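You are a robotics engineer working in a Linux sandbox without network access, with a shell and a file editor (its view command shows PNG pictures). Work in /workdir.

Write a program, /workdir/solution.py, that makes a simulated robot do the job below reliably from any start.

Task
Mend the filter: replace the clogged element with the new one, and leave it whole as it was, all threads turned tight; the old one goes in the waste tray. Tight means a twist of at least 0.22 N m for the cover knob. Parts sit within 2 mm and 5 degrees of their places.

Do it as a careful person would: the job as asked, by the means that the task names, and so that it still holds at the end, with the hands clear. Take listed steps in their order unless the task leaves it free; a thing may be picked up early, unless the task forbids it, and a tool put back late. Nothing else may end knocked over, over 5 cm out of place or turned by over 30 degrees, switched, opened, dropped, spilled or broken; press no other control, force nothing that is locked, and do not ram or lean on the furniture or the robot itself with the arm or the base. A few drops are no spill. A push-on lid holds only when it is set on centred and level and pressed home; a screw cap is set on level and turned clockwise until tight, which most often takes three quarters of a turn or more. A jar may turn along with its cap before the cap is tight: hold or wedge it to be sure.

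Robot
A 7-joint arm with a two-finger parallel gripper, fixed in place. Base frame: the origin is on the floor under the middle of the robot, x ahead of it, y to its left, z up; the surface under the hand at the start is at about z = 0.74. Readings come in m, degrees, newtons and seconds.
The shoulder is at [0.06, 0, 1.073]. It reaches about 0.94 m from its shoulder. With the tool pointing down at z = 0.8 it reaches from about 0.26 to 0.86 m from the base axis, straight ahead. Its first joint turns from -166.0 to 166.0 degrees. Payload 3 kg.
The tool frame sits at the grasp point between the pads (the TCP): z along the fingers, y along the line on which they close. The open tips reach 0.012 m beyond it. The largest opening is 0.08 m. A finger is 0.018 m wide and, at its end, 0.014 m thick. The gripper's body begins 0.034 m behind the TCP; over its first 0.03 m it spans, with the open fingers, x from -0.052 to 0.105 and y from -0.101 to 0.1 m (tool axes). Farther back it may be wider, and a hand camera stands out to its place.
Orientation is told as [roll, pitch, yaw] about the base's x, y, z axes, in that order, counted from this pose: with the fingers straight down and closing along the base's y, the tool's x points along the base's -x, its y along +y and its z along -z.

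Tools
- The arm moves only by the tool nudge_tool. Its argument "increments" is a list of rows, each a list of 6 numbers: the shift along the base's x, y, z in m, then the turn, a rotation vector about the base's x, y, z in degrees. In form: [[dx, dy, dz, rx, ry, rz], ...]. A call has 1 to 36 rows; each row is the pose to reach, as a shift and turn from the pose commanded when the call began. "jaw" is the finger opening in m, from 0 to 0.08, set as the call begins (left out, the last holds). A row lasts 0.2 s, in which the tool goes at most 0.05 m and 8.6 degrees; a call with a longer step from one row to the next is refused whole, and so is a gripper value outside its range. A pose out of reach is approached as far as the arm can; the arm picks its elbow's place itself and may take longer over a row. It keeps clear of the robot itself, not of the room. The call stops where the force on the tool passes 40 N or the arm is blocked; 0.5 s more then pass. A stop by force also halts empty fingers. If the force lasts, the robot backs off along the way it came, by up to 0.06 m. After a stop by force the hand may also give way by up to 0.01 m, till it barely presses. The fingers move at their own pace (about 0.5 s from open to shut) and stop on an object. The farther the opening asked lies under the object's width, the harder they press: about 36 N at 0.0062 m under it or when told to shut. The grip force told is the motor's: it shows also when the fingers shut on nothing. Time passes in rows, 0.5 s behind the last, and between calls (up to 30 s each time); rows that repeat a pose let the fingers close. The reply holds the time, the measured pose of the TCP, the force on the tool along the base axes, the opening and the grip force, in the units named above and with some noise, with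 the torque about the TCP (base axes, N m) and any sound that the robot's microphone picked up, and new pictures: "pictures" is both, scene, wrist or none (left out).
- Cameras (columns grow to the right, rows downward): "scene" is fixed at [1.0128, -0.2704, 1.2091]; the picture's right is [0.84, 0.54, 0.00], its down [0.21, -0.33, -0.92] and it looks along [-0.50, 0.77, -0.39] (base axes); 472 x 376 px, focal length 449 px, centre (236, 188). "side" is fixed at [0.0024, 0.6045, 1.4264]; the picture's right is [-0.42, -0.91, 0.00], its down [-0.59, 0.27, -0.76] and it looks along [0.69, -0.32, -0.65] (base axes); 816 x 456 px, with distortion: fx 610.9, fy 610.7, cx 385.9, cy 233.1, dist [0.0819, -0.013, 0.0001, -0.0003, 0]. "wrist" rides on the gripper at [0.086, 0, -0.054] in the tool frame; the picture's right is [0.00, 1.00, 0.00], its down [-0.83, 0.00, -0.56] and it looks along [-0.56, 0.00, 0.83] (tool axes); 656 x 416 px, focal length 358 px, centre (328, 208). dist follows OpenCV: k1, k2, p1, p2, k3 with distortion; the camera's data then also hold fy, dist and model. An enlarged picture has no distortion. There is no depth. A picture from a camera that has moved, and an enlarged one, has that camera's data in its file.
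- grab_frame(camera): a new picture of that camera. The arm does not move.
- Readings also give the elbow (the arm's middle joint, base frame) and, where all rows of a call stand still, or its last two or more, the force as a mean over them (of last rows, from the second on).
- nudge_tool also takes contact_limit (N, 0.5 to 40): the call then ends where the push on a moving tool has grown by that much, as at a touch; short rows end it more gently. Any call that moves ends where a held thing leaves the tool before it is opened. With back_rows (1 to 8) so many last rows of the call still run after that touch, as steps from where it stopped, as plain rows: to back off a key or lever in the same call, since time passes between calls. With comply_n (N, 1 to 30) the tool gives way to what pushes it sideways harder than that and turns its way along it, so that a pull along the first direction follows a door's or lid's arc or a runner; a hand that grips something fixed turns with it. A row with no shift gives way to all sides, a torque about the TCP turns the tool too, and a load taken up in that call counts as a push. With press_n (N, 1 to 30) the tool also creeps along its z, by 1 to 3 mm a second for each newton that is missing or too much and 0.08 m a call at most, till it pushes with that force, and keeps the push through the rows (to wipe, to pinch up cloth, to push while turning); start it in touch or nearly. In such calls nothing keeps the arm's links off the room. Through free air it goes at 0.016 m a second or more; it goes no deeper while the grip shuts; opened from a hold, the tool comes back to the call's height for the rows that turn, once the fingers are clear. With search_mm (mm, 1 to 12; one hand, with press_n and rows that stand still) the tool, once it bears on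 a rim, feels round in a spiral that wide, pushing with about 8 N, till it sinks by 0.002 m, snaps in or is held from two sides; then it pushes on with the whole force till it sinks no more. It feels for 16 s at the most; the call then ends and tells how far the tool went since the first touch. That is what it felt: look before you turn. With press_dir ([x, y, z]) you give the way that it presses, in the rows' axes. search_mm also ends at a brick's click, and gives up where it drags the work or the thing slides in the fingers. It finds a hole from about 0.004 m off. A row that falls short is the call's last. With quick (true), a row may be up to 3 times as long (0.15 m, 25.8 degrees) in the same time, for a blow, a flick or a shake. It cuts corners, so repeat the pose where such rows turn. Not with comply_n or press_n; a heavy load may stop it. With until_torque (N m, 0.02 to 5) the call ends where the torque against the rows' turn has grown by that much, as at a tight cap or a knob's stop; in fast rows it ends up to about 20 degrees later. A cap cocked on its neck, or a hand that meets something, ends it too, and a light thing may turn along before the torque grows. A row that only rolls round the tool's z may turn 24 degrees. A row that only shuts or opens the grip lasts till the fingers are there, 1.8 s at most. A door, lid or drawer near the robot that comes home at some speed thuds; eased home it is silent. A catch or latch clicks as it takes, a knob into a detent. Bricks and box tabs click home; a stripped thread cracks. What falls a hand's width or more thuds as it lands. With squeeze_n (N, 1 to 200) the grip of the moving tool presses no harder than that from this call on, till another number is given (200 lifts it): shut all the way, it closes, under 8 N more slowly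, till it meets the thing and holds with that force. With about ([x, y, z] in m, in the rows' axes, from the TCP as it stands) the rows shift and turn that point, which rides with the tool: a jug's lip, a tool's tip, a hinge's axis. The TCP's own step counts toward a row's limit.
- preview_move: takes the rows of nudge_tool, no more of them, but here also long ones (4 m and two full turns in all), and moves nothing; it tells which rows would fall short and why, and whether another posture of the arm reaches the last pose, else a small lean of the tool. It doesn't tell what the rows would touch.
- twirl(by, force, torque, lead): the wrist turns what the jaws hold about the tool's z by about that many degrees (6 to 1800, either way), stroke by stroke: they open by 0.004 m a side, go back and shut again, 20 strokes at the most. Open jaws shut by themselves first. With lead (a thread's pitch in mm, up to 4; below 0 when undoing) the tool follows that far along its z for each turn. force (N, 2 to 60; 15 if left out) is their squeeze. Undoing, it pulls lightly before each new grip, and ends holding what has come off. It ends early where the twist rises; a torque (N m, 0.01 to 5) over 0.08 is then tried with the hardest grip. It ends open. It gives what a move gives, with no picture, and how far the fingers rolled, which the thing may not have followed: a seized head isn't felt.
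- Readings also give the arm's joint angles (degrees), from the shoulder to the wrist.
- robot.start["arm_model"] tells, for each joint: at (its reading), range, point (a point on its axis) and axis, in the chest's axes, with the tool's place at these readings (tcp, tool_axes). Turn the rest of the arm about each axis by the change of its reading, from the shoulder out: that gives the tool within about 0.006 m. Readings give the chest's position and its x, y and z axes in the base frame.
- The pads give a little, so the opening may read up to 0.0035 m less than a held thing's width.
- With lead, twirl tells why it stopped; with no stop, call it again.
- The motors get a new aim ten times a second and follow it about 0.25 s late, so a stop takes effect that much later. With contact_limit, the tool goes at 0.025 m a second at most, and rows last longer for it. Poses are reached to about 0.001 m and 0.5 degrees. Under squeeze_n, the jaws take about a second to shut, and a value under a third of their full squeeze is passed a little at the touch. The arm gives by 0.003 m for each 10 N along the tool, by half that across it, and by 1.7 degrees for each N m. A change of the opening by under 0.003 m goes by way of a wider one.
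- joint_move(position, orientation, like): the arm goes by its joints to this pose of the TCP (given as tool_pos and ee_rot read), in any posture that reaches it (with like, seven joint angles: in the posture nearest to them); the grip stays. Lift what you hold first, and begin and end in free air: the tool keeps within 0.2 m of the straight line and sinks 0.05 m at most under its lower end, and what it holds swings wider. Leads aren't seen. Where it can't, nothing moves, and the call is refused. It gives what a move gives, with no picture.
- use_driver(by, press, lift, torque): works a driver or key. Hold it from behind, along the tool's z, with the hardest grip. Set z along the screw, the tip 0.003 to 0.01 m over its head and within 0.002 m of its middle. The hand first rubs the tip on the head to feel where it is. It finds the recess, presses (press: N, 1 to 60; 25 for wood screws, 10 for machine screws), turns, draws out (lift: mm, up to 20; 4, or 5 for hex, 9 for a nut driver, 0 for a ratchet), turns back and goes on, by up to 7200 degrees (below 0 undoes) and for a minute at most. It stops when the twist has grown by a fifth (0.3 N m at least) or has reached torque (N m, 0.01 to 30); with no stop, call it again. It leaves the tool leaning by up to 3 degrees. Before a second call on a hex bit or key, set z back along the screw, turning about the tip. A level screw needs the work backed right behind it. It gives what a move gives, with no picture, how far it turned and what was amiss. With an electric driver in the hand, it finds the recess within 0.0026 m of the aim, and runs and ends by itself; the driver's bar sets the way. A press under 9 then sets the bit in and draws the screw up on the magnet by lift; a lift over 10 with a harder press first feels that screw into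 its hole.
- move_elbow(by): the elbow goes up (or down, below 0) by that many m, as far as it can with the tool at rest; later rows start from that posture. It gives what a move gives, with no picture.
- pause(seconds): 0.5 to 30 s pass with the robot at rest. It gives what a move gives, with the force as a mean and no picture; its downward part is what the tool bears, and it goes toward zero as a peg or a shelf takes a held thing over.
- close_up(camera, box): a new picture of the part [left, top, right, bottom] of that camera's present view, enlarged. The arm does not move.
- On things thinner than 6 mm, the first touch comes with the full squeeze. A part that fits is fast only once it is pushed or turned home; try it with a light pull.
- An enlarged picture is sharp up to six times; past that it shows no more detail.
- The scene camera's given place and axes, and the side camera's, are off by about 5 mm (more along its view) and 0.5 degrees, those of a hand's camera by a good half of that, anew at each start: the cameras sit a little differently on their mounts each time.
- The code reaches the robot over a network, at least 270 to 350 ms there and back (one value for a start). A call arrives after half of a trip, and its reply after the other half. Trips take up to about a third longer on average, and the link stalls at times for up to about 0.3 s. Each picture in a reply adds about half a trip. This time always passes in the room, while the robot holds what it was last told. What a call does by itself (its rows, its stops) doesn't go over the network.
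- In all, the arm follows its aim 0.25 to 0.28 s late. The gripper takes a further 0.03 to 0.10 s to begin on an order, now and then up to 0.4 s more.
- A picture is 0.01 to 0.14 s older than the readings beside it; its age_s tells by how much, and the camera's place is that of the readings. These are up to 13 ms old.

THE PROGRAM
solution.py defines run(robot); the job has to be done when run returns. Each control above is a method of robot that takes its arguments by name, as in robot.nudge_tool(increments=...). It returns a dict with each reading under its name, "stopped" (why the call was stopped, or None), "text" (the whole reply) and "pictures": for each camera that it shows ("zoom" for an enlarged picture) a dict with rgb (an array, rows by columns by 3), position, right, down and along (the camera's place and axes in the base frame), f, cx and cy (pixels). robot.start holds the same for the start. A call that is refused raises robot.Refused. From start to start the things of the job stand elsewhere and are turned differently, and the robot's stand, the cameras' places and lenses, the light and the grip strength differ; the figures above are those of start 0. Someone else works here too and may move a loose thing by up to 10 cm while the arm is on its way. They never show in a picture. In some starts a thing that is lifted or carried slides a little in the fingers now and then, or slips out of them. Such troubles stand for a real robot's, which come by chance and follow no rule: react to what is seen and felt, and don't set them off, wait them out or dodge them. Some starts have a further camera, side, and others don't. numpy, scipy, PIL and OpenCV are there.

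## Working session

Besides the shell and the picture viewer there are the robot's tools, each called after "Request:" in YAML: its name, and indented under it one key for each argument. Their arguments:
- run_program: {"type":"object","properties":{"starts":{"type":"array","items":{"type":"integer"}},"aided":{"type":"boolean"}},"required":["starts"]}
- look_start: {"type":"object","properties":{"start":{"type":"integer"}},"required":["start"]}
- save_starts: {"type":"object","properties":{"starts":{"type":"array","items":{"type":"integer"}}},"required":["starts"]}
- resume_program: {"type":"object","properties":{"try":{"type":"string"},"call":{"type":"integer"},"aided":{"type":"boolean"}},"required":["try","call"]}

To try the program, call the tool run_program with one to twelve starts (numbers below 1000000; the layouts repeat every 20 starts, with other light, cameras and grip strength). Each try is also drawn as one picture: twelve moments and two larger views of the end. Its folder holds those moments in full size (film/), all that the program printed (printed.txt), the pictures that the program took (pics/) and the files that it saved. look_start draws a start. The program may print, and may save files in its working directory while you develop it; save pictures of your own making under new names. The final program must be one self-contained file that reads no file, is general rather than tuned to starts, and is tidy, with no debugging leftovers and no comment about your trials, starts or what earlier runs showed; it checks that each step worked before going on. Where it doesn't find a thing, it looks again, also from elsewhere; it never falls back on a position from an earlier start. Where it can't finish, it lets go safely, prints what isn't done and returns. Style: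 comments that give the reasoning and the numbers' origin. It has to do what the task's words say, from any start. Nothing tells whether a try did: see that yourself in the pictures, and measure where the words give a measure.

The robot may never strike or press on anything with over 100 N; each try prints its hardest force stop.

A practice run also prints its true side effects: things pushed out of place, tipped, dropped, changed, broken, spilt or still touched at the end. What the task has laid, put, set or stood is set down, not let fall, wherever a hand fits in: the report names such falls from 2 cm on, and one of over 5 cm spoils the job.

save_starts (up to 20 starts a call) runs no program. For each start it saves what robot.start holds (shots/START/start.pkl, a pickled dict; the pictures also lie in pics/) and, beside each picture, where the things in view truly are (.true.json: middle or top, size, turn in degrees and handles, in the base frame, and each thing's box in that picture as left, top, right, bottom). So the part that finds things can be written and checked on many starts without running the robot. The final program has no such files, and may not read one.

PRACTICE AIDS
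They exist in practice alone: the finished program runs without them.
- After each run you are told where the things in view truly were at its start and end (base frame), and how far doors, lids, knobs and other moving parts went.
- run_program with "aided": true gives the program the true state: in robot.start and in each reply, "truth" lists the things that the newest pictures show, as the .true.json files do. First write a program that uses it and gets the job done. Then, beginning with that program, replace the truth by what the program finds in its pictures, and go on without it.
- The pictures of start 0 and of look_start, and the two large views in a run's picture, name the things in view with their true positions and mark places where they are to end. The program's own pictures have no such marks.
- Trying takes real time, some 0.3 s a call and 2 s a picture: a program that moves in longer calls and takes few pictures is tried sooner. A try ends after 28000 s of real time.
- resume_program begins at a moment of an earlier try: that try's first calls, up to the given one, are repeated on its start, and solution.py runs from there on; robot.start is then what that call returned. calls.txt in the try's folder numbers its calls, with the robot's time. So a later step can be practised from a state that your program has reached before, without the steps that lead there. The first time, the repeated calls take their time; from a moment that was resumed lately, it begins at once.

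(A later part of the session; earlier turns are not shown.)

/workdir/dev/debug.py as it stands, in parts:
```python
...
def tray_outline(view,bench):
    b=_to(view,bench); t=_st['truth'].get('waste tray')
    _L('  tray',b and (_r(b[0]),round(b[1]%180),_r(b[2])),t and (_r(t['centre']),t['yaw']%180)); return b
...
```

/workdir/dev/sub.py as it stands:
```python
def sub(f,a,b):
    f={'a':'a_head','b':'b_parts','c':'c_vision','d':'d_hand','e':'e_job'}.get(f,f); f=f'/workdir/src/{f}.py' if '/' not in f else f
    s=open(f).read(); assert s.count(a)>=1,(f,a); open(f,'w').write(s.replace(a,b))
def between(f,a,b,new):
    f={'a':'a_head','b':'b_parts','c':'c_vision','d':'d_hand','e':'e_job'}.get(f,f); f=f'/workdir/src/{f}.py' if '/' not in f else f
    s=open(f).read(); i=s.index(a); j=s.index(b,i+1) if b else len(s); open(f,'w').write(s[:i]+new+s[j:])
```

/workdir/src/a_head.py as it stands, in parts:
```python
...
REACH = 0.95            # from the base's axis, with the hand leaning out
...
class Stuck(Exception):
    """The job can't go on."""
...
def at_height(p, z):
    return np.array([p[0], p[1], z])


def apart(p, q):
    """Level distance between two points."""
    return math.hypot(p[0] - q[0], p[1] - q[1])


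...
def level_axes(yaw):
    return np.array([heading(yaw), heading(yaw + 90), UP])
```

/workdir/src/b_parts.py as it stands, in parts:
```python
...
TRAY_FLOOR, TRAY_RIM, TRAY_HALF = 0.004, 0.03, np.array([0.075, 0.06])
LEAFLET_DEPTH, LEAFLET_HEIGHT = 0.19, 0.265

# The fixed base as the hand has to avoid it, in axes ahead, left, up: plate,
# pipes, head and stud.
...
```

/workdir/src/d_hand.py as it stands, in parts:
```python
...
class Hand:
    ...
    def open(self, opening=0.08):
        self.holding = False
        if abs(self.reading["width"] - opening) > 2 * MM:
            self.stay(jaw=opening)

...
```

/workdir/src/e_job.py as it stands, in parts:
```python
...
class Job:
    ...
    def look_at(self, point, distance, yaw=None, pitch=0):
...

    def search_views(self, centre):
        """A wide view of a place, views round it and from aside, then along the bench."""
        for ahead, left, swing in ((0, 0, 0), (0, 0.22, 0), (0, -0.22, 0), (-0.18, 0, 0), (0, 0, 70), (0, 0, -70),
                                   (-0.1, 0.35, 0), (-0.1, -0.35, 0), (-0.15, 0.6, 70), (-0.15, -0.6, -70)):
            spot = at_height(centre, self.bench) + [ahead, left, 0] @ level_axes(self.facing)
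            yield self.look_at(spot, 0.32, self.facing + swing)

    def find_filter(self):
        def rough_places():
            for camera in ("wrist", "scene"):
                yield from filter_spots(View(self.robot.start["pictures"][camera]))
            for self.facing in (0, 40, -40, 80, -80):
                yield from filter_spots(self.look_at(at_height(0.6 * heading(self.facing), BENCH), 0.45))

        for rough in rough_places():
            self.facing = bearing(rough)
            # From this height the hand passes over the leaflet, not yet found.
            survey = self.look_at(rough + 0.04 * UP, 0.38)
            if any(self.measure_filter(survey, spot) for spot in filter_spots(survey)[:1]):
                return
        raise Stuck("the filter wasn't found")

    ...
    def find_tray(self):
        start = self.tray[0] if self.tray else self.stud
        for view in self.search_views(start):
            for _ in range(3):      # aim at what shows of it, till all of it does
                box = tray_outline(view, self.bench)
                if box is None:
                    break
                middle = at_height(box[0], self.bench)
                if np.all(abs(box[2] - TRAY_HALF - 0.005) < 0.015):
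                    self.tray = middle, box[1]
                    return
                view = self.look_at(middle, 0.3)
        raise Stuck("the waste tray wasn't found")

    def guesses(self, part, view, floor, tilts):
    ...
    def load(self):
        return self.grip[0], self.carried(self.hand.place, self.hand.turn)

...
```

```bash
cd /workdir; cat src/d_hand.py; cat dev/debug.py; cat dev/mk.sh dev/sub.py; ls runs | tail -5
```

```text
# ----------------------------------------------------------------- the hand

PALM = 0.034            # the gripper's body begins this far behind the TCP
LOWEST = 0.017          # TCP over the bench that keeps leaning fingertips clear
LEANS = (-33, 55)       # beyond these pitches the body meets the bench first
SQUEEZE = 30            # firm, and about what a weak gripper gives
HARD_SQUEEZE = 36       # the full squeeze, as the task gives it
TOUCH = 4               # well over the noise of the force reading


def orientation(yaw, pitch):
    """From fingers down: pitch lifts the camera, which then looks along yaw."""
    return Rotation.from_euler("yz", np.stack([pitch, yaw], -1), degrees=True)


def tool_axes(turn):
    return turn.apply(np.diag([-1.0, 1.0, -1.0]))


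def finger_boxes(opening):
    """(lowest, highest) corners in tool axes: the tips, then their shanks."""
    return [np.sort([[-x, side * (opening / 2 + inner), back], [x, side * (opening / 2 + outer), front]], 0)
            for x, inner, outer, back, front in ((0.009, 0, 0.015, -0.012, 0.012),
                                                 (0.011, 0.003, 0.027, -PALM, -0.008))
            for side in (1, -1)]


def clearance(place, turn, opening, points):
    """The hand's distance from the nearest of the points, negative inside."""
    palm = [[-0.035, -0.101, -0.25], [0.035, 0.101, -PALM]]
    camera = [[-0.052, -0.06, -0.25], [0.105, 0.06, -0.04]]
    boxes = np.array(finger_boxes(opening) + [palm, camera])
    local = ((points - place) @ tool_axes(turn).T)[:, None]
    gaps = np.maximum(boxes[:, 0] - local, local - boxes[:, 1])
    return (np.linalg.norm(np.maximum(gaps, 0), axis=2) + np.minimum(gaps.max(2), 0)).min(initial=1)


class Hand:
    """Moves to absolute poses.  The robot takes steps from the pose that it
    was last told, which it doesn't report, so that aim is tracked here."""

    def __init__(self, robot):
        self.robot, self.reading = robot, robot.start
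        self.mount = np.zeros(6)
        self.holding = False
        self.aim, self.aim_turn = self.place, self.turn
        _, self.pitch, self.yaw = self.reading["ee_rot"]

    @property
    def place(self):
        return np.array(self.reading["tool_pos"])

    @property
    def turn(self):
        return Rotation.from_euler("xyz", self.reading["ee_rot"], degrees=True)

    def call(self, control, **arguments):
        """Returns why the call was stopped, or an empty text."""
        self.reading = getattr(self.robot, control)(**arguments)
        stopped = self.reading["stopped"] or ""
        # The joints stick by about 1 mm, so making up the whole error would
        # hunt; half of it a call settles.  A large error means a stop.
        error = self.place - self.aim
        self.aim = self.aim + error * (1 if stopped or np.linalg.norm(error) > 5 * MM else 0.5)
        if (self.turn * self.aim_turn.inv()).magnitude() > math.radians(0.7):
            self.aim_turn = self.turn
        if (self.turn * orientation(self.yaw, self.pitch).inv()).magnitude() > math.radians(3):
            _, self.pitch, self.yaw = self.reading["ee_rot"]
        # Shut to under 12 mm, the fingers hold nothing, or only the stud.
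        if self.holding and (self.reading["width"] < 0.012 or "left the tool" in stopped):
            raise Dropped
        return stopped

    def swing(self, place, yaw):
        """The shortest turn to yaw that keeps the last joint off its stops."""
        low, high = self.robot.start["arm_model"]["range"][6]
        roll = self.reading["joint angles"][6] + wrap(bearing(place) - bearing(self.aim))
        short = wrap(yaw - self.yaw)
        ways = [short] if abs(short) < 10 else [short, short - math.copysign(360, short)]
        return min(ways, key=lambda way: max(low + 25 - (roll - way), roll - way - high + 25, 0))

    def route(self, place, yaw, pitch):
        """Legs (x, y, z, yaw, pitch) straight to a pose.  A leaning hand that
        swings round winds the wrist up, so it swings upright."""
        end = self.yaw + self.swing(place, yaw)
        upright = [[*self.aim, self.yaw, 0], [*place, end, 0]] if abs(end - self.yaw) > 30 else []
        return [[*self.aim, self.yaw, self.pitch], *upright, [*place, end, pitch]]

    def steps(self, legs, pace, twist):
        """Poses along the legs, no more than pace and twist apart."""
        corners = np.array([[*self.aim, self.yaw, self.pitch], *legs])
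        lengths = [max(np.linalg.norm(leg[:3]) / pace, np.linalg.norm(leg[3:]) / twist, 1)
                   for leg in np.diff(corners, axis=0)]
        return np.vstack([np.linspace(a, b, math.ceil(n) + 1)[1:] for a, b, n in zip(corners, corners[1:], lengths)])

    def increments(self, steps):
        turns = (orientation(*steps.T[3:]) * self.aim_turn.inv()).as_rotvec(degrees=True)
        for before, turn in zip(turns, turns[1:]):      # past a half turn, keep the sense
            turn[:] = min(turn, turn - 360 * unit(turn), key=lambda t: np.linalg.norm(t - before))
        rows = np.c_[steps[:, :3] - self.aim, turns]
        # A move that fell short may leave the hand askew, and the first row too long.
        lead_in = np.linspace(0, rows[0], math.ceil(np.linalg.norm(turns[0]) / 8), endpoint=False)[1:]
        return np.vstack([lead_in, rows]).tolist()

    def follow(self, legs, pace=0.03, touch=None):
        """Go along the legs, pace a row; False if stopped or out of reach."""
        steps = self.steps(legs, pace, 6.5)
        # 26 rows keep a call's turn under a half turn.
        for some in np.array_split(steps, math.ceil(len(steps) / 26)):
            rows, (*place, self.yaw, self.pitch) = self.increments(some), some[-1]
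            self.aim, self.aim_turn = np.array(place), orientation(self.yaw, self.pitch)
            stopped = self.call("nudge_tool", increments=rows, **({"contact_limit": touch} if touch else {}))
            if stopped or "out of reach" in self.reading["text"]:
                return False
        return True

    def move(self, place, pace, touch=None):
        return self.follow([[*place, self.yaw, self.pitch]], pace, touch)

    def rise(self, z, touch=None):
        return self.aim[2] > z - 2 * MM or self.move(at_height(self.aim, z), 0.015, touch)

    def reaches(self, place, yaw, pitch):
        """Whether the arm gets there from above, with a tenth more lean to
        spare, and can rise and stand upright again."""
        legs = self.route(place + 0.06 * UP, yaw, pitch)
        legs += [[*(place + above * UP), legs[-1][3], share * pitch]
                 for above, share in ((0, 1), (0, 1.1), (0.1, 1), (0.1, 0))]
        text = self.robot.preview_move(increments=self.increments(self.steps(legs, 0.2, 30)))["text"]
        return "fall short" not in text

    def straighten(self):
        """Long rolls swing the elbow out, which costs the wrist range."""
        if abs(self.reading["joint angles"][2]) > 15:
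            self.call("move_elbow", by=0.3)

    def unwind(self, z):
        """Back to the posture of the start, at a height z that is free all round."""
        self.rise(z)
        yaw = bearing(self.aim)
        with suppress(self.robot.Refused):      # the posture then stays as it is
            self.call("joint_move", position=at_height(0.45 * heading(yaw), z).tolist(), orientation=[0, 0, yaw],
                      like=[yaw, *self.robot.start["joint angles"][1:6], 0])

    def stay(self, rows=3, **arguments):
        return self.call("nudge_tool", increments=[[0.0] * 6] * rows, **arguments)

    def open(self, opening=0.08):
        self.holding = False
        if abs(self.reading["width"] - opening) > 2 * MM:
            self.stay(jaw=opening)

    def shut(self, width):
        """Grip; False if what is between the fingers isn't that wide."""
        self.stay(5, jaw=0, squeeze_n=SQUEEZE)
        # The pads give, so the opening may read up to 3.5 mm under the width.
        self.holding = abs(self.reading["width"] - width) < 4 * MM
        return self.holding

    def regrip(self, place, yaw, opening):
        """Open, roll back round a fixed thing, and shut hard on it."""
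        self.open(opening)
        for _ in range(2):      # the second time takes out what the roll has shifted
            self.follow([[*place, self.yaw + wrap(yaw - self.yaw), 0]], 0.01)
        self.stay(5, jaw=0, squeeze_n=HARD_SQUEEZE)

    def roll(self, by):
        """Turn the upright hand, at half the pace that a plain roll may have."""
        turns = np.linspace(0, by, math.ceil(abs(by) / 12) + 1)[1:]
        self.yaw += by
        self.aim_turn = orientation(self.yaw, 0)
        self.call("nudge_tool", increments=[[0, 0, 0, 0, 0, turn] for turn in turns.tolist()])

    def torque(self):
        """What resists a clockwise turn, in N m."""
        self.call("pause", seconds=0.5)
        return self.reading["ft_torque"][2]

    def twirl(self, **arguments):
        self.holding = False
        stopped = self.call("twirl", **arguments)
        self.aim, self.aim_turn, self.yaw = self.place, self.turn, self.reading["ee_rot"][2]
        return stopped

    def look(self, stud, past_fingers=True):
        picture = self.robot.grab_frame(camera="wrist")["pictures"]["wrist"]
        fingers = [self.place + grid(*box.T) @ tool_axes(self.turn)
                   for box in finger_boxes(self.reading["width"]) if past_fingers]
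        return View(picture, self.mount, fingers, stud)

    def camera_offset(self, distance, yaw, pitch):
        """From a point to the TCP, for the point to show at that distance a
        little over the picture's middle, clear of the fingers and their load."""
        camera, sight = np.array([0.086, 0, -0.054]), np.array([-0.47, 0, 0.88])
        return -(camera + distance * sight) @ tool_axes(orientation(yaw, pitch))




# ======================= development logging only
import pickle as _pk, sys as _sys, time as _time
_log=open('log.txt','w'); _st=dict(n=0,truth={},job=None)
_names={KNOB:'cover knob',COVER:'filter cover',NEW:'new element',OLD:'clogged element'}
def _L(*a): print(*a,file=_log,flush=True)
def _r(v,k=1000,d=1): return np.round(np.array(v,float)*k,d).tolist()
def _P(p): return None if p is None else '%s tilt %.1f@%d'%(_r(p.mid),tilt(p.axis),bearing(p.axis))
class _Robot:
    def __init__(s,r): s.r=r; s.start=r.start; s.Refused=r.Refused; s.n=0
    def __getattr__(s,name):
        def f(**k):
            r=getattr(s.r,name)(**k); s.n+=1
            for t in r.get('truth',[]): _st['truth'][t['name']]=t
            _st['clock']=r.get('clock',0) or 0
            if _st['clock']>_CAP: raise RuntimeError('cap')
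            if name=='pause': _log.write('%.2f '%r['ft_torque'][2])
            elif name not in('grab_frame','preview_move'):
                kk={a:b for a,b in k.items() if a!='increments'}
                ex=[l for l in r['text'].split('\n') if l.startswith(('out of','fingers rolled','sound','heard','felt','search','press'))or 'hear' in l or 'sound' in l]
                _L('   #%d'%s.n,name[:5],len(k.get('increments',[])),kk or '',r['clock'],_r(r['tool_pos']),r['ee_rot'],'F',r['wrist_force'],'w',r['width'],(r['stopped'] or '')[:60],ex or '',[round(a) for a in r['joint angles']] if abs(r['ee_rot'][1])>5 or name!='nudge_tool' else '')
            elif name=='preview_move' and 'short' in r['text']: _L('   #%d preview short'%s.n,r['text'][:260].replace('\n',' '))
            return r
        return f
def _wrapf(name):
    g=globals()[name]
    def f(part,pose,view,spread,*a,**k):
        r=g(part,pose,view,spread,*a,**k); t=_st['truth'].get(_names[part])
        _st['n']+=1
        q=quality(part,r,view) if r else 0
        if _SAVE or q<0.65: _pk.dump(dict(part=part.name,pose=tuple(pose),pic=view.picture,mount=_st['job'].hand.mount,hidden=view.hidden,stud=view.stud,spread=spread,res=r and tuple(r),truth=t),open('n_%03d.pkl'%_st['n'],'wb'))
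        _L('  near',_st['n'],part.name,_P(r),'q %.2f'%q,'moved',r and _r(r.mid-pose.mid),('err %s tilt %s yaw %s'%(_r(r.mid-t['centre']),t['tilt'],t['yaw']) if r and t else ''))
        return r
    globals()[name]=f
_SAVE=False; _CAP=3000; _t0=_time.time()
_wrapf('near')
def _wrapm(name,show=lambda j,r:r):
    g=getattr(Job,name)
    def f(self,*a,**k):
        _st['job']=self
        _L('>',name,*[x.name if isinstance(x,Part) else _P(x) if isinstance(x,Pose) else _r(x) if isinstance(x,np.ndarray) else round(x,1) if isinstance(x,float) else '' for x in a],'#%d'%self.robot.n,'wall %d'%(_time.time()-_t0))
        r=g(self,*a,**k); _L('<',name,show(self,r)); return r
    setattr(Job,name,f)
for _n in 'put_aside discard fit run_down held_twist tighten grasp unscrew set_down lower_onto_stud plan_grip check_waste take'.split(): _wrapm(_n)
for _n in 'search confirm'.split(): _wrapm(_n,lambda j,r:_P(r))
_wrapm('guesses',lambda j,r:[_P(p) for p in r[:3]])
_wrapm('find_tray',lambda j,r:j.tray)
_wrapm('measure_filter',lambda j,r:(r,_r(j.stud),_r(j.hand.mount[:3]),_r(j.hand.mount[3:],57.3,2),round(j.facing,1),j.leaflet and _r(j.leaflet,d=0)))
_to=tray_outline
def tray_outline(view,bench):
    b=_to(view,bench); t=_st['truth'].get('waste tray')
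    _L('  tray',b and (_r(b[0]),round(b[1]%180),_r(b[2])),t and (_r(t['centre']),t['yaw']%180)); return b
_run=run
def run(robot):
    _run(_Robot(robot))
#!/bin/bash
# mk.sh [extra files]: build solution.py
cd /workdir; cat src/*.py "$@" > solution.py; python3 -m py_compile solution.py && wc -l solution.py
def sub(f,a,b):
    f={'a':'a_head','b':'b_parts','c':'c_vision','d':'d_hand','e':'e_job'}.get(f,f); f=f'/workdir/src/{f}.py' if '/' not in f else f
    s=open(f).read(); assert s.count(a)>=1,(f,a); open(f,'w').write(s.replace(a,b))
def between(f,a,b,new):
    f={'a':'a_head','b':'b_parts','c':'c_vision','d':'d_hand','e':'e_job'}.get(f,f); f=f'/workdir/src/{f}.py' if '/' not in f else f
    s=open(f).read(); i=s.index(a); j=s.index(b,i+1) if b else len(s); open(f,'w').write(s[:i]+new+s[j:])
032_start43
032_start51
032_start52
032_start55
032_start57
```

```bash
cd /workdir; cat src/*.py > /tmp/cur.py; diff keep/v3.py /tmp/cur.py; grep -h "  tray" runs/032*/log.txt | head -80
```

```text
14a15
> from contextlib import suppress
24a26
> REACH = 0.95            # from the base's axis, with the hand leaning out
353c355
<     score = min(1, shown.mean() / 0.5) * edges
---
>     # At the fingers colours are mirrored, and the part overflows the picture.
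355c357
<         return score    # at the fingers edges are enough, and colours are mirrored
---
>         return edges * min(1, shown.mean() / 0.3)
363c365
<     return score * min(1, view.colours[part.colour][inside].mean() / 0.65)
---
>     return edges * min(1, shown.mean() / 0.5) * min(1, view.colours[part.colour][inside].mean() / 0.65)
463c465
<               * (1 - 0.7 * share("paper", 0.1, 0)) * (np.hypot(*spots.T[:2]) < 0.95))
---
>               * (1 - 0.7 * share("paper", 0.1, 0)) * (np.hypot(*spots.T[:2]) < REACH))
630c632,635
<         return np.c_[steps[:, :3] - self.aim, turns].tolist()
---
>         rows = np.c_[steps[:, :3] - self.aim, turns]
>         # A move that fell short may leave the hand askew, and the first row too long.
>         lead_in = np.linspace(0, rows[0], math.ceil(np.linalg.norm(turns[0]) / 8), endpoint=False)[1:]
>         return np.vstack([lead_in, rows]).tolist()
651c656,657
<         """Whether the arm gets there from above, with a tenth more lean to spare."""
---
>         """Whether the arm gets there from above, with a tenth more lean to
>         spare, and can rise and stand upright again."""
653c659,660
<         legs += [[*place, legs[-1][3], lean] for lean in (pitch, 1.1 * pitch)]
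---
>         legs += [[*(place + above * UP), legs[-1][3], share * pitch]
>                  for above, share in ((0, 1), (0, 1.1), (0.1, 1), (0.1, 0))]
661a669,676
>     def unwind(self, z):
>         """Back to the posture of the start, at a height z that is free all round."""
>         self.rise(z)
>         yaw = bearing(self.aim)
>         with suppress(self.robot.Refused):      # the posture then stays as it is
>             self.call("joint_move", position=at_height(0.45 * heading(yaw), z).tolist(), orientation=[0, 0, yaw],
>                       like=[yaw, *self.robot.start["joint angles"][1:6], 0])
> 
835c850,852
<         self.travel(place, yaw, pitch)
---
>         if not self.travel(place, yaw, pitch) and "at its end" in self.hand.reading["text"]:
>             self.hand.unwind(self.bench + LEAFLET_HEIGHT + 0.1)
>             self.travel(place, yaw, pitch)
840,842c857,859
<         """A wide view of a place, then views round it, then from aside."""
<         for ahead, left, swing in ((0, 0, 0), (0, 0.22, 0), (0, -0.22, 0), (-0.18, 0, 0),
<                                    (0, 0, 70), (0, 0, -70), (-0.1, 0.35, 0), (-0.1, -0.35, 0)):
---
>         """A wide view of a place, views round it and from aside, then along the bench."""
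>         for ahead, left, swing in ((0, 0, 0), (0, 0.22, 0), (0, -0.22, 0), (-0.18, 0, 0), (0, 0, 70), (0, 0, -70),
>                                    (-0.1, 0.35, 0), (-0.1, -0.35, 0), (-0.15, 0.6, 70), (-0.15, -0.6, -70)):
903c920
<         free = ~self.under_leaflet(mids) & (np.linalg.norm(mids - self.stud, axis=1) < 0.7)
---
>         free = ~self.under_leaflet(mids) & (np.hypot(*mids.T[:2]) < REACH)
1050,1056c1067,1073
<         """A call makes about 2.5 turns, and the thread has about 6."""
<         self.grip = None
<         for _ in range(7):
<             if "come off" in self.hand.twirl(by=-1800, force=SQUEEZE, lead=-THREAD_LEAD):
<                 if not self.hand.shut(2 * KNOB.radius):
<                     return False
<                 self.note_grip(KNOB, Pose(self.hand.place - UP * (KNOB.grip_at - KNOB.height / 2), UP))
---
>         """A call makes about 2.5 turns, and the thread has about 6.  A hand that
>         ends over the loose knob's grip has slid up, and has to grip anew."""
>         hand, self.grip = self.hand, None
>         for _ in range(4):
>             stopped = hand.twirl(by=-1800, force=SQUEEZE, lead=-THREAD_LEAD)
>             if "come off" in stopped and hand.shut(2 * KNOB.radius):
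>                 self.note_grip(KNOB, Pose(hand.place - UP * (KNOB.grip_at - KNOB.height / 2), UP))
1058c1075,1078
<         raise Stuck("the knob doesn't come off")
---
>             if stopped or hand.place[2] > self.bench + THREAD_START + KNOB.grip_at + 3 * MM:
>                 break
>         hand.open(opening_for(KNOB))
>         return False
1097c1117
<         for above, pace in ((0.015, 0.005), (-0.005, 0.002), (-0.005, 0.002)):
---
>         for above, pace in ((0.015, 0.005), (-0.005, 0.002), (-0.015, 0.002)):
1126c1146,1147
<         # The bench goes on for some 0.3 m before the filter.
---
>         # The bench ends some 0.3 m before the filter, so places to the side are
>         # better: what falls on the way there rolls along the bench, not off it.
1135c1156
<                 cost = (100 * apart(spot, self.stud) + 0.04 * abs(self.hand.swing(spot, yaw))
---
>                 cost = (100 * (apart(spot, self.stud) - ahead) + 0.04 * abs(self.hand.swing(spot, yaw))
  tray ([615.0, 289.1], 18, [67.4, 22.8]) ([655.0, 227.0, 755.0], 133.0)
  tray ([657.7, 226.5], 133, [77.9, 65.0]) ([655.0, 227.0, 755.0], 133.0)
  tray ([453.2, 614.6], 63, [81.1, 32.6]) ([505.0, 595.0, 755.0], 32.0)
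  tray ([506.3, 597.8], 32, [78.3, 62.2]) ([505.0, 595.0, 755.0], 32.0)
  tray ([506.2, 597.2], 32, [77.3, 63.8]) ([505.0, 595.0, 755.0], 32.0)
  tray ([506.1, 597.4], 32, [77.3, 63.7]) ([505.0, 595.0, 755.0], 32.0)
  tray ([506.6, 597.7], 32, [77.2, 63.9]) ([505.0, 595.0, 755.0], 32.0)
  tray ([570.5, 280.0], 18, [86.8, 39.4]) ([585.0, 232.0, 755.0], 163.0)
  tray ([587.2, 233.1], 163, [78.0, 62.5]) ([585.0, 232.0, 755.0], 163.0)
  tray ([586.2, 232.5], 163, [77.4, 64.3]) ([585.0, 232.0, 755.0], 163.0)
  tray ([586.4, 232.6], 163, [77.5, 64.4]) ([585.0, 232.0, 755.0], 163.0)
  tray ([586.0, 232.7], 163, [77.4, 64.5]) ([585.0, 232.0, 755.0], 163.0)
  tray ([586.3, 232.8], 163, [77.4, 64.4]) ([585.0, 232.0, 755.0], 163.0)
  tray ([448.9, 649.7], 75, [69.3, 50.6]) ([476.0, 640.0, 755.0], 167.0)
  tray ([476.9, 641.4], 167, [77.2, 64.5]) ([476.0, 640.0, 755.0], 167.0)
  tray ([476.3, 641.0], 167, [77.6, 64.7]) ([476.0, 640.0, 755.0], 167.0)
  tray ([476.5, 640.9], 167, [77.6, 64.6]) ([476.0, 640.0, 755.0], 167.0)
  tray ([727.4, 198.2], 18, [25.3, 8.9]) ([780.0, 126.0, 755.0], 161.0)
  tray ([781.8, 126.8], 161, [79.5, 62.2]) ([780.0, 126.0, 755.0], 161.0)
  tray ([640.1, -292.8], 122, [87.1, 62.4]) ([637.0, -292.0, 755.0], 122.0)
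  tray ([698.3, 266.3], 117, [75.2, 66.8]) ([696.0, 264.0, 755.0], 117.0)
  tray ([697.2, 265.3], 117, [77.4, 64.5]) ([696.0, 264.0, 755.0], 117.0)
  tray ([697.5, 265.5], 117, [77.5, 64.5]) ([696.0, 264.0, 755.0], 117.0)
  tray ([697.1, 265.3], 117, [77.4, 64.2]) ([696.0, 264.0, 755.0], 117.0)
  tray ([682.2, -337.6], 152, [97.0, 38.8]) ([659.0, -381.0, 755.0], 121.0)
  tray ([662.5, -382.8], 121, [78.0, 62.3]) ([659.0, -381.0, 755.0], 121.0)
  tray ([662.0, -382.7], 121, [77.3, 64.1]) ([659.0, -381.0, 755.0], 121.0)
  tray ([661.6, -382.9], 121, [77.2, 64.0]) ([659.0, -381.0, 755.0], 121.0)
  tray ([661.8, -382.7], 121, [77.4, 64.1]) ([659.0, -381.0, 755.0], 121.0)
  tray ([814.1, 324.3], 18, [95.5, 60.7]) ([818.0, 319.0, 755.0], 130.0)
  tray ([818.0, 319.3], 130, [77.5, 66.3]) ([818.0, 319.0, 755.0], 130.0)
  tray ([753.4, -339.1], 153, [81.7, 62.8]) ([751.0, -347.0, 755.0], 68.0)
  tray ([753.8, -346.1], 68, [77.5, 64.4]) ([751.0, -347.0, 755.0], 68.0)
  tray ([754.0, -346.1], 68, [77.4, 64.2]) ([751.0, -347.0, 755.0], 68.0)
  tray ([753.8, -346.2], 68, [77.5, 64.1]) ([751.0, -347.0, 755.0], 68.0)
  tray None ([826.0, 173.0, 755.0], 129.0)
  tray None ([826.0, 173.0, 755.0], 129.0)
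  tray ([828.8, 172.3], 129, [79.1, 63.8]) ([826.0, 173.0, 755.0], 129.0)
  tray ([825.9, 174.3], 129, [77.1, 64.7]) ([826.0, 173.0, 755.0], 129.0)
  tray ([826.3, 174.3], 129, [77.1, 64.7]) ([826.0, 173.0, 755.0], 129.0)
  tray ([826.4, 174.4], 129, [77.3, 64.6]) ([826.0, 173.0, 755.0], 129.0)
  tray ([708.7, 355.3], 20, [73.3, 54.7]) ([715.0, 336.0, 755.0], 111.0)
```

```bash
cd /workdir; cat > /tmp/ed.py <<'EOF'
import sys; sys.path.insert(0,'dev')
from sub import *
between('e','    def search_views(self, centre):','    def find_filter','''    def search_views(self, centre):
        """A wide view of a place, then views round it, then from aside."""
        axes = level_axes(self.facing)
        for ahead, left, swing in ((0, 0, 0), (0, 0.22, 0), (0, -0.22, 0), (-0.18, 0, 0),
                                   (0, 0, 70), (0, 0, -70), (-0.1, 0.35, 0), (-0.1, -0.35, 0)):
            x, y, _ = axes @ (centre - self.stud) + [ahead, left, 0]
            # From this far off, the camera may stand 0.13 m beyond the spot.
            spot = self.stud + [x, np.clip(y, 0.13 - ROOM, ROOM - 0.13), 0] @ axes
            yield self.look_at(spot, 0.32, self.facing + swing)

''')
between('e','        for view in self.search_views(start):','        raise Stuck("the waste tray','''        for view in self.search_views(start):
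            last = start
            for _ in range(4):      # aim at what shows of it, till all of it does
                box = tray_outline(view, self.bench)
                if box is None:
                    break
                middle = at_height(box[0], self.bench)
                if apart(middle, last) < 0.02 and np.all(abs(box[2] - TRAY_HALF - 0.005) < 0.015):
                    self.tray = middle, box[1]
                    return
                view, last = self.look_at(middle, 0.3), middle
''')
sub('e','(np.hypot(*mids.T[:2]) < REACH)','(np.linalg.norm(mids - self.stud, axis=1) < ROOM)')
sub('e','''        # The bench ends some 0.3 m before the filter, so places to the side are
        # better: what falls on the way there rolls along the bench, not off it.
''','''        # The bench goes on for some 0.3 m before the filter.
''')
sub('e','100 * (apart(spot, self.stud) - ahead)','100 * apart(spot, self.stud)')
sub('b','LEAFLET_DEPTH, LEAFLET_HEIGHT = 0.19, 0.265\n','''LEAFLET_DEPTH, LEAFLET_HEIGHT = 0.19, 0.265
ROOM = 0.53             # round the filter: a wall is 0.64 m off, and the hand needs 0.11 m
''')
EOF
python3 /tmp/ed.py; dev/mk.sh dev/debug.py; ls shots | head -30; ls shots/0; python3 - <<'EOF'
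import json,glob,numpy as np
for s in sorted(glob.glob('/workdir/shots/*'),key=lambda x:int(x.split('/')[-1]) if x.split('/')[-1].isdigit() else -1):
    T={}
    for f in glob.glob(s+'/**/*.true.json',recursive=True):
        d=json.load(open(f))
        for t in (d if isinstance(d,list) else d.get('things',[])):
            T[t['name']]=t
    try:
        k=np.array(T['cover knob']['centre'])
        print(s.split('/')[-1],k,[ (n,round(float(np.linalg.norm((np.array(T[n]['centre'])-k)[:2])),3)) for n in ('new element','waste tray') if n in T])
    except Exception as e: print(s,e,list(T))
EOF
```

```text
1410 solution.py
0
1
10
11
12
13
14
15
16
17
18
19
2
3
4
5
6
7
8
9
pics
start.pkl
0 [0.559 0.417 0.833] [('new element', 0.158)]
1 [ 0.59  -0.05   0.833] [('new element', 0.227)]
2 [0.488 0.417 0.833] [('new element', 0.35)]
3 [ 0.59  -0.05   0.833] [('new element', 0.218)]
4 [0.594 0.311 0.833] [('new element', 0.136)]
5 [ 0.59  -0.15   0.833] [('new element', 0.372)]
6 [ 0.59  -0.15   0.833] [('new element', 0.194), ('waste tray', 0.212)]
7 [ 0.59  -0.1    0.833] [('new element', 0.182), ('waste tray', 0.22)]
8 [0.59  0.    0.833] [('new element', 0.375), ('waste tray', 0.329)]
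9 [ 0.59  -0.2    0.833] [('new element', 0.179), ('waste tray', 0.246)]
10 [0.488 0.488 0.833] [('new element', 0.158)]
11 [0.488 0.417 0.833] [('new element', 0.234)]
12 [ 0.59  -0.05   0.833] [('new element', 0.244)]
13 [0.2   0.59  0.833] [('new element', 0.162)]
14 [0.452 0.453 0.833] [('new element', 0.347), ('waste tray', 0.258)]
15 [0.594 0.453 0.833] [('new element', 0.129)]
16 [0.2   0.64  0.833] [('new element', 0.148)]
17 [0.488 0.488 0.833] [('new element', 0.173)]
18 [0.523 0.382 0.833] [('new element', 0.218)]
19 [ 0.59  -0.05   0.833] [('new element', 0.274), ('waste tray', 0.247)]
```

Request:
run_program:
  starts: [212,213,214,215,216,217,218,219,220,221,222,223]

```text
start 212: the program ran to its end; ended at 985 s after 361 calls; force stops 3, the hardest at 40 N; side effects: none; picture: runs/033_start212/film.png
truly, at the start (base frame, m): new element middle [0.598, 0.195, 0.763], turned -99.0 degrees; filter cover middle [0.59, -0.05, 0.794], turned -90.0 degrees; cover knob middle [0.59, -0.05, 0.833], turned -90.0 degrees; waste tray inside top [0.751, -0.347, 0.744], turned -112.0 degrees
truly, at the end (base frame, m): new element middle [0.59, -0.05, 0.777], turned -107.0 degrees; filter cover middle [0.59, -0.05, 0.794], turned -100.0 degrees; cover knob middle [0.59, -0.05, 0.833], turned -99.0 degrees; clogged element middle [0.73, -0.336, 0.767], turned -115.0 degrees; waste tray inside top [0.751, -0.347, 0.744], turned -112.0 degrees; waste tray middle [0.751, -0.347, 0.755], turned -112.0 degrees; filter leaflet middle [0.876, -0.015, 0.873], turned -84.0 degrees
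Done: find the filter, the new element and the tray.
The knob slipped out of the fingers; looking for it.
Done: undo the knob.
The cover slipped out of the fingers; looking for it.
Done: take the cover off.
Done: put the clogged element in the tray.
Done: fit the new element.
Done: fit the cover.
Done: screw the knob on.
The knob holds 0.27 N m.
Done: turn the knob tight.
Done: see that the clogged element is still in the tray.

start 213: the program ran to its end; ended at 880 s after 301 calls; force stops 0; side effects: none; picture: runs/033_start213/film.png
truly, at the start (base frame, m): new element middle [0.041, 0.622, 0.763], turned -176.0 degrees; filter cover middle [0.2, 0.59, 0.794], turned 0.0 degrees; cover knob middle [0.2, 0.59, 0.833], turned 0.0 degrees; waste tray inside top [0.505, 0.595, 0.744], turned 32.0 degrees
truly, at the end (base frame, m): new element middle [0.2, 0.59, 0.777], turned -168.0 degrees; filter cover middle [0.2, 0.59, 0.794], turned 0.0 degrees; cover knob middle [0.2, 0.59, 0.833], turned 1.0 degrees; clogged element middle [0.505, 0.596, 0.767], turned -40.0 degrees; waste tray inside top [0.505, 0.595, 0.744], turned 32.0 degrees; waste tray middle [0.505, 0.595, 0.755], turned 32.0 degrees
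Done: find the filter, the new element and the tray.
Done: undo the knob.
Done: take the cover off.
Done: put the clogged element in the tray.
Done: fit the new element.
Done: fit the cover.
Done: screw the knob on.
The knob holds 0.28 N m.
Done: turn the knob tight.
Done: see that the clogged element is still in the tray.

start 214: the program ran to its end; ended at 898 s after 305 calls; force stops 1, the hardest at 40 N; side effects: none; picture: runs/033_start214/film.png
truly, at the start (base frame, m): new element middle [0.184, 0.673, 0.763], turned 27.0 degrees; filter cover middle [0.453, 0.453, 0.794], turned -45.0 degrees; cover knob middle [0.453, 0.453, 0.833], turned -45.0 degrees; waste tray inside top [0.585, 0.232, 0.744], turned -17.0 degrees; waste tray middle [0.585, 0.232, 0.755], turned -17.0 degrees
truly, at the end (base frame, m): new element middle [0.453, 0.453, 0.777], turned 28.0 degrees; filter cover middle [0.452, 0.453, 0.794], turned -40.0 degrees; cover knob middle [0.453, 0.453, 0.833], turned -43.0 degrees; clogged element middle [0.589, 0.232, 0.767], turned -59.0 degrees; waste tray inside top [0.585, 0.232, 0.744], turned -17.0 degrees; waste tray middle [0.585, 0.232, 0.755], turned -17.0 degrees; filter leaflet middle [0.734, 0.574, 0.873], turned -48.0 degrees
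Done: find the filter, the new element and the tray.
Done: undo the knob.
Done: take the cover off.
Done: put the clogged element in the tray.
Done: fit the new element.
Done: fit the cover.
Done: screw the knob on.
The knob holds 0.28 N m.
Done: turn the knob tight.
Done: see that the clogged element is still in the tray.

start 215: the program ran to its end; ended at 865 s after 304 calls; force stops 0; side effects: none; picture: runs/033_start215/film.png
truly, at the start (base frame, m): new element middle [0.472, 0.41, 0.763], turned 32.0 degrees; filter cover middle [0.594, 0.453, 0.794], turned -45.0 degrees; cover knob middle [0.594, 0.453, 0.833], turned -45.0 degrees; waste tray inside top [0.826, 0.173, 0.744], turned -51.0 degrees
truly, at the end (base frame, m): new element middle [0.594, 0.453, 0.777], turned 31.0 degrees; filter cover middle [0.593, 0.453, 0.794], turned -45.0 degrees; cover knob middle [0.594, 0.453, 0.833], turned 133.0 degrees; clogged element middle [0.803, 0.169, 0.767], turned -78.0 degrees; waste tray inside top [0.826, 0.173, 0.744], turned -51.0 degrees; waste tray middle [0.826, 0.173, 0.755], turned -51.0 degrees
Done: find the filter, the new element and the tray.
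Done: undo the knob.
Done: take the cover off.
Done: put the clogged element in the tray.
Done: fit the new element.
Done: fit the cover.
Done: screw the knob on.
The knob holds 0.24 N m.
Done: turn the knob tight.
Done: see that the clogged element is still in the tray.

start 216: the program ran to its end; ended at 960 s after 300 calls; force stops 0; side effects: filter bell on the floor; picture: runs/033_start216/film.png
truly, at the start (base frame, m): new element middle [0.053, 0.659, 0.763], turned 175.0 degrees; filter cover middle [0.2, 0.64, 0.794], turned 0.0 degrees; cover knob middle [0.2, 0.64, 0.833], turned 0.0 degrees; waste tray inside top [0.476, 0.64, 0.744], turned -13.0 degrees
truly, at the end (base frame, m): new element middle [0.2, 0.64, 0.777], turned -1.0 degrees; filter cover middle [0.356, -1.81, 0.03], turned -7.0 degrees; cover knob middle [0.12, 0.5, 0.755], turned 44.0 degrees; clogged element middle [0.476, 0.641, 0.767], turned -37.0 degrees; waste tray inside top [0.476, 0.64, 0.744], turned -13.0 degrees; waste tray middle [0.476, 0.64, 0.755], turned -13.0 degrees; filter leaflet middle [0.162, 0.96, 0.873], turned -12.0 degrees
Done: find the filter, the new element and the tray.
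Done: undo the knob.
Done: take the cover off.
Done: put the clogged element in the tray.
The new element slipped out of the fingers; looking for it.
The new element slipped out of the fingers; looking for it.
Done: fit the new element.
The cover slipped out of the fingers; looking for it.
Stopped, as the cover wasn't found. Not done: fit the cover; screw the knob on; turn the knob tight; see that the clogged element is still in the tray.

start 217: the program ran to its end; ended at 955 s after 410 calls; force stops 0; side effects: none; picture: runs/033_start217/film.png
truly, at the start (base frame, m): new element middle [0.537, 0.654, 0.763], turned 8.0 degrees; filter cover middle [0.488, 0.488, 0.794], turned -45.0 degrees; cover knob middle [0.488, 0.488, 0.833], turned -45.0 degrees; waste tray inside top [0.715, 0.336, 0.744], turned -69.0 degrees
truly, at the end (base frame, m): new element middle [0.488, 0.488, 0.777], turned 8.0 degrees; filter cover middle [0.488, 0.488, 0.794], turned -45.0 degrees; cover knob middle [0.488, 0.488, 0.833], turned -48.0 degrees; clogged element middle [0.717, 0.339, 0.767], turned -64.0 degrees; waste tray inside top [0.715, 0.336, 0.744], turned -69.0 degrees; waste tray middle [0.715, 0.336, 0.755], turned -69.0 degrees; filter leaflet middle [0.8, 0.662, 0.873], turned -38.0 degrees
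Done: find the filter, the new element and the tray.
Done: undo the knob.
Done: take the cover off.
Done: put the clogged element in the tray.
Done: fit the new element.
Done: fit the cover.
Done: screw the knob on.
The knob holds 0.29 N m.
Done: turn the knob tight.
Done: see that the clogged element is still in the tray.

start 218: the program ran to its end; ended at 895 s after 347 calls; force stops 0; side effects: none; picture: runs/033_start218/film.png
truly, at the start (base frame, m): new element middle [0.462, 0.591, 0.763], turned -82.0 degrees; filter cover middle [0.523, 0.382, 0.794], turned -45.0 degrees; cover knob middle [0.523, 0.382, 0.833], turned -45.0 degrees; waste tray inside top [0.78, 0.126, 0.744], turned -19.0 degrees
truly, at the end (base frame, m): new element middle [0.523, 0.382, 0.777], turned -82.0 degrees; filter cover middle [0.523, 0.382, 0.794], turned -50.0 degrees; cover knob middle [0.523, 0.382, 0.833], turned -52.0 degrees; clogged element middle [0.781, 0.126, 0.767], turned -81.0 degrees; waste tray inside top [0.78, 0.126, 0.744], turned -19.0 degrees; waste tray middle [0.78, 0.126, 0.755], turned -19.0 degrees; filter leaflet middle [0.816, 0.516, 0.873], turned -52.0 degrees
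Done: find the filter, the new element and the tray.
The knob slipped out of the fingers; looking for it.
Done: undo the knob.
Done: take the cover off.
Done: put the clogged element in the tray.
Done: fit the new element.
Done: fit the cover.
Done: screw the knob on.
The knob holds 0.25 N m.
Done: turn the knob tight.
Done: see that the clogged element is still in the tray.

start 219: the program ran to its end; ended at 1008 s after 381 calls; force stops 0; side effects: none; picture: runs/033_start219/film.png
truly, at the start (base frame, m): new element middle [0.598, 0.224, 0.763], turned 1.0 degrees; filter cover middle [0.59, -0.05, 0.794], turned -90.0 degrees; cover knob middle [0.59, -0.05, 0.833], turned -90.0 degrees; waste tray inside top [0.637, -0.292, 0.744], turned -58.0 degrees; waste tray middle [0.637, -0.292, 0.755], turned -58.0 degrees; filter leaflet middle [0.849, -0.127, 0.873], turned -88.0 degrees
truly, at the end (base frame, m): new element middle [0.59, -0.05, 0.777], turned 1.0 degrees; filter cover middle [0.59, -0.05, 0.794], turned -90.0 degrees; cover knob middle [0.59, -0.05, 0.833], turned -136.0 degrees; clogged element middle [0.639, -0.293, 0.767], turned -115.0 degrees; waste tray inside top [0.637, -0.292, 0.744], turned -58.0 degrees; waste tray middle [0.637, -0.292, 0.755], turned -58.0 degrees; filter leaflet middle [0.849, -0.127, 0.873], turned -88.0 degrees
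Done: find the filter, the new element and the tray.
Done: undo the knob.
Done: take the cover off.
Done: put the clogged element in the tray.
Done: fit the new element.
Done: fit the cover.
Done: screw the knob on.
The knob holds 0.27 N m.
Done: turn the knob tight.
Done: see that the clogged element is still in the tray.

start 220: the program ran to its end; ended at 944 s after 347 calls; force stops 1, the hardest at 40 N; side effects: none; picture: runs/033_start220/film.png
truly, at the start (base frame, m): new element middle [0.515, 0.569, 0.763], turned -135.0 degrees; filter cover middle [0.559, 0.417, 0.794], turned -45.0 degrees; cover knob middle [0.559, 0.417, 0.833], turned -45.0 degrees; waste tray inside top [0.696, 0.263, 0.744], turned -63.0 degrees
truly, at the end (base frame, m): new element middle [0.559, 0.417, 0.777], turned -135.0 degrees; filter cover middle [0.558, 0.417, 0.794], turned -45.0 degrees; cover knob middle [0.559, 0.417, 0.833], turned 99.0 degrees; clogged element middle [0.697, 0.266, 0.767], turned -69.0 degrees; waste tray inside top [0.696, 0.264, 0.744], turned -63.0 degrees; waste tray middle [0.696, 0.264, 0.755], turned -63.0 degrees; filter leaflet middle [0.854, 0.537, 0.873], turned -43.0 degrees
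Done: find the filter, the new element and the tray.
Done: undo the knob.
Done: take the cover off.
Done: put the clogged element in the tray.
Done: fit the new element.
Done: fit the cover.
Done: screw the knob on.
The knob holds 0.33 N m.
Done: turn the knob tight.
Done: see that the clogged element is still in the tray.

start 221: the program ran to its end; ended at 890 s after 326 calls; force stops 0; side effects: none; picture: runs/033_start221/film.png
truly, at the start (base frame, m): new element middle [0.473, 0.144, 0.763], turned -168.0 degrees; filter cover middle [0.59, -0.05, 0.794], turned -90.0 degrees; cover knob middle [0.59, -0.05, 0.833], turned -90.0 degrees; waste tray inside top [0.578, -0.281, 0.744], turned -87.0 degrees
truly, at the end (base frame, m): new element middle [0.59, -0.05, 0.777], turned -167.0 degrees; filter cover middle [0.59, -0.05, 0.794], turned -90.0 degrees; cover knob middle [0.59, -0.05, 0.833], turned -94.0 degrees; clogged element middle [0.58, -0.282, 0.767], turned -116.0 degrees; waste tray inside top [0.578, -0.281, 0.744], turned -87.0 degrees; waste tray middle [0.578, -0.281, 0.755], turned -87.0 degrees
Done: find the filter, the new element and the tray.
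Done: undo the knob.
Done: take the cover off.
Done: put the clogged element in the tray.
Done: fit the new element.
Done: fit the cover.
Done: screw the knob on.
The knob holds 0.24 N m.
Done: turn the knob tight.
Done: see that the clogged element is still in the tray.

start 222: the program ran to its end; ended at 884 s after 314 calls; force stops 0; side effects: none; picture: runs/033_start222/film.png
truly, at the start (base frame, m): new element middle [0.166, 0.555, 0.763], turned 87.0 degrees; filter cover middle [0.488, 0.417, 0.794], turned -45.0 degrees; cover knob middle [0.488, 0.417, 0.833], turned -45.0 degrees; waste tray inside top [0.661, 0.2, 0.744], turned -61.0 degrees
truly, at the end (base frame, m): new element middle [0.488, 0.417, 0.777], turned 87.0 degrees; filter cover middle [0.488, 0.417, 0.794], turned -45.0 degrees; cover knob middle [0.488, 0.417, 0.833], turned -47.0 degrees; clogged element middle [0.661, 0.202, 0.767], turned -67.0 degrees; waste tray inside top [0.661, 0.2, 0.744], turned -61.0 degrees; waste tray middle [0.661, 0.2, 0.755], turned -61.0 degrees
Done: find the filter, the new element and the tray.
Done: undo the knob.
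Done: take the cover off.
Done: put the clogged element in the tray.
Done: fit the new element.
Done: fit the cover.
Done: screw the knob on.
The knob holds 0.29 N m.
Done: turn the knob tight.
Done: see that the clogged element is still in the tray.

start 223: the program ran to its end; ended at 942 s after 342 calls; force stops 1, the hardest at 40 N; side effects: none; picture: runs/033_start223/film.png
truly, at the start (base frame, m): new element middle [0.574, 0.167, 0.763], turned 96.0 degrees; filter cover middle [0.59, -0.05, 0.794], turned -90.0 degrees; cover knob middle [0.59, -0.05, 0.833], turned -90.0 degrees; waste tray inside top [0.66, -0.381, 0.744], turned -59.0 degrees
truly, at the end (base frame, m): new element middle [0.59, -0.05, 0.777], turned 97.0 degrees; filter cover middle [0.59, -0.05, 0.794], turned -90.0 degrees; cover knob middle [0.59, -0.05, 0.833], turned 88.0 degrees; clogged element middle [0.662, -0.382, 0.767], turned -120.0 degrees; waste tray inside top [0.66, -0.381, 0.744], turned -59.0 degrees; waste tray middle [0.66, -0.381, 0.755], turned -59.0 degrees
Done: find the filter, the new element and the tray.
Done: undo the knob.
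Done: take the cover off.
Done: put the clogged element in the tray.
Done: fit the new element.
Done: fit the cover.
Done: screw the knob on.
The knob holds 0.24 N m.
Done: turn the knob tight.
Done: see that the clogged element is still in the tray.
```

```bash
cd /workdir; cat dev/slips.py; python3 dev/slips.py 033; grep -n "> fit cover" runs/033_start216/log.txt
```

```text
import glob,re,sys
for f in sorted(sum((glob.glob(f'runs/{p}_*/log.txt') for p in sys.argv[1:]),[])):
    L=open(f).read().split('\n'); pr=open(f.replace('log','printed')).read()
    for i,l in enumerate(L):
        if l.startswith('> search') and not any('INJECTED' in x for x in L[i-4:i]):
            prev=[x for x in L[max(0,i-5):i] if x.startswith('   #')]
            if any(re.search(r'w 0\.0(0\d*)? |left the',x) for x in prev):
                ctx=[x for x in L[:i] if x.startswith('>')][-1]
                res=next((x for x in L[i:] if x.startswith('< search')),'LOST')
                print(f[5:-8],ctx[:34],'|',l[9:50],'->',res[9:])
                for x in prev[-3:-1]: print('      ',re.sub(r'F \[.*?\]','',x)[:170])
033_start212 > set_down [449.9, 30.5, 739.3] -1 | knob [448.5, 29.0, 785.1] #44 wall 342 -> [467.5, 19.7, 754.1] tilt 1.4@-14
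          #42 nudge 1  252.7 [589.8, -49.7, 879.5] [-0.2, -0.5, -138.9]  w 0.0358   
          #43 nudge 11  256.7 [448.1, 28.2, 794.2] [0.0, 0.1, -134.9]  w 0.0 stopped in row 11: the held thing left the tool; the command  
033_start212 > set_down [480.0, -169.5, 739.3]  | cover [480.6, -169.2, 787.9] #96 wall 462 -> [509.4, -165.8, 763.3] tilt 0.0@-52
          #94 nudge 1  349.8 [589.1, -49.5, 889.1] [-0.2, 0.2, 0.1]  w 0.0594   
          #95 nudge 12  354.1 [480.4, -169.3, 798.9] [-0.1, 0.1, 0.1]  w 0.0181 stopped in row 12: the held thing left the tool; the command  
033_start216 > lower_onto_stud new element #140 | new element [51.3, 660.4, 819.1] #143 wal -> [49.4, 670.8, 758.4] tilt 89.9@166
          #141 nudge 3  450.6 [52.0, 659.4, 840.6] [0.0, -0.1, 90.3]  w 0.0256   
          #142 nudge 9  451.8 [52.0, 659.7, 840.6] [0.0, -0.1, 90.3]  w 0.0001 stopped in row 2: the held thing left the tool; the commande  
033_start216 > set_down [359.9, 500.9, 740.0] - | new element [48.9, 669.5, 800.1] #164 wal -> [48.7, 668.0, 758.7] tilt 90.2@-14
          #160 nudge 2 {'contact_limit': 12} 489.6 [49.4, 670.1, 775.2] [-0.1, -33.3, -15.2]  w 0.0389   [127, 61, -38, 84, 4, 58, 114]
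          #163 nudge 2  493.3 [49.0, 669.1, 800.1] [0.1, -33.1, -15.2]  w 0.0 stopped in row 2: the held thing left the tool; the commande  [128, 58, -38, 85, 3, 59, 114]
033_start216 > lower_onto_stud cover #232 wall  | cover [199.3, 640.3, 880.9] #235 wall 807 -> 
          #233 nudge 1  624.5 [240.6, 500.8, 794.8] [0.1, 0.0, 90.2]  w 0.0592   
          #234 nudge 11  627.9 [199.5, 641.1, 889.9] [0.1, 0.3, 90.0]  w 0.0001 stopped in row 11: the held thing left the tool; the command ['heard: thud, thud'] 
033_start218 > set_down [368.0, 339.6, 739.7] - | knob [367.5, 339.7, 787.9] #47 wall 332 -> [366.7, 345.1, 754.8] tilt 0.8@67
          #45 nudge 1  243.4 [523.0, 381.0, 879.9] [0.3, -0.3, -93.6]  w 0.036   
          #46 nudge 11  246.5 [366.6, 338.5, 795.0] [0.3, -0.1, -89.9]  w 0.0054   
333:> fit cover #219 wall 772
```

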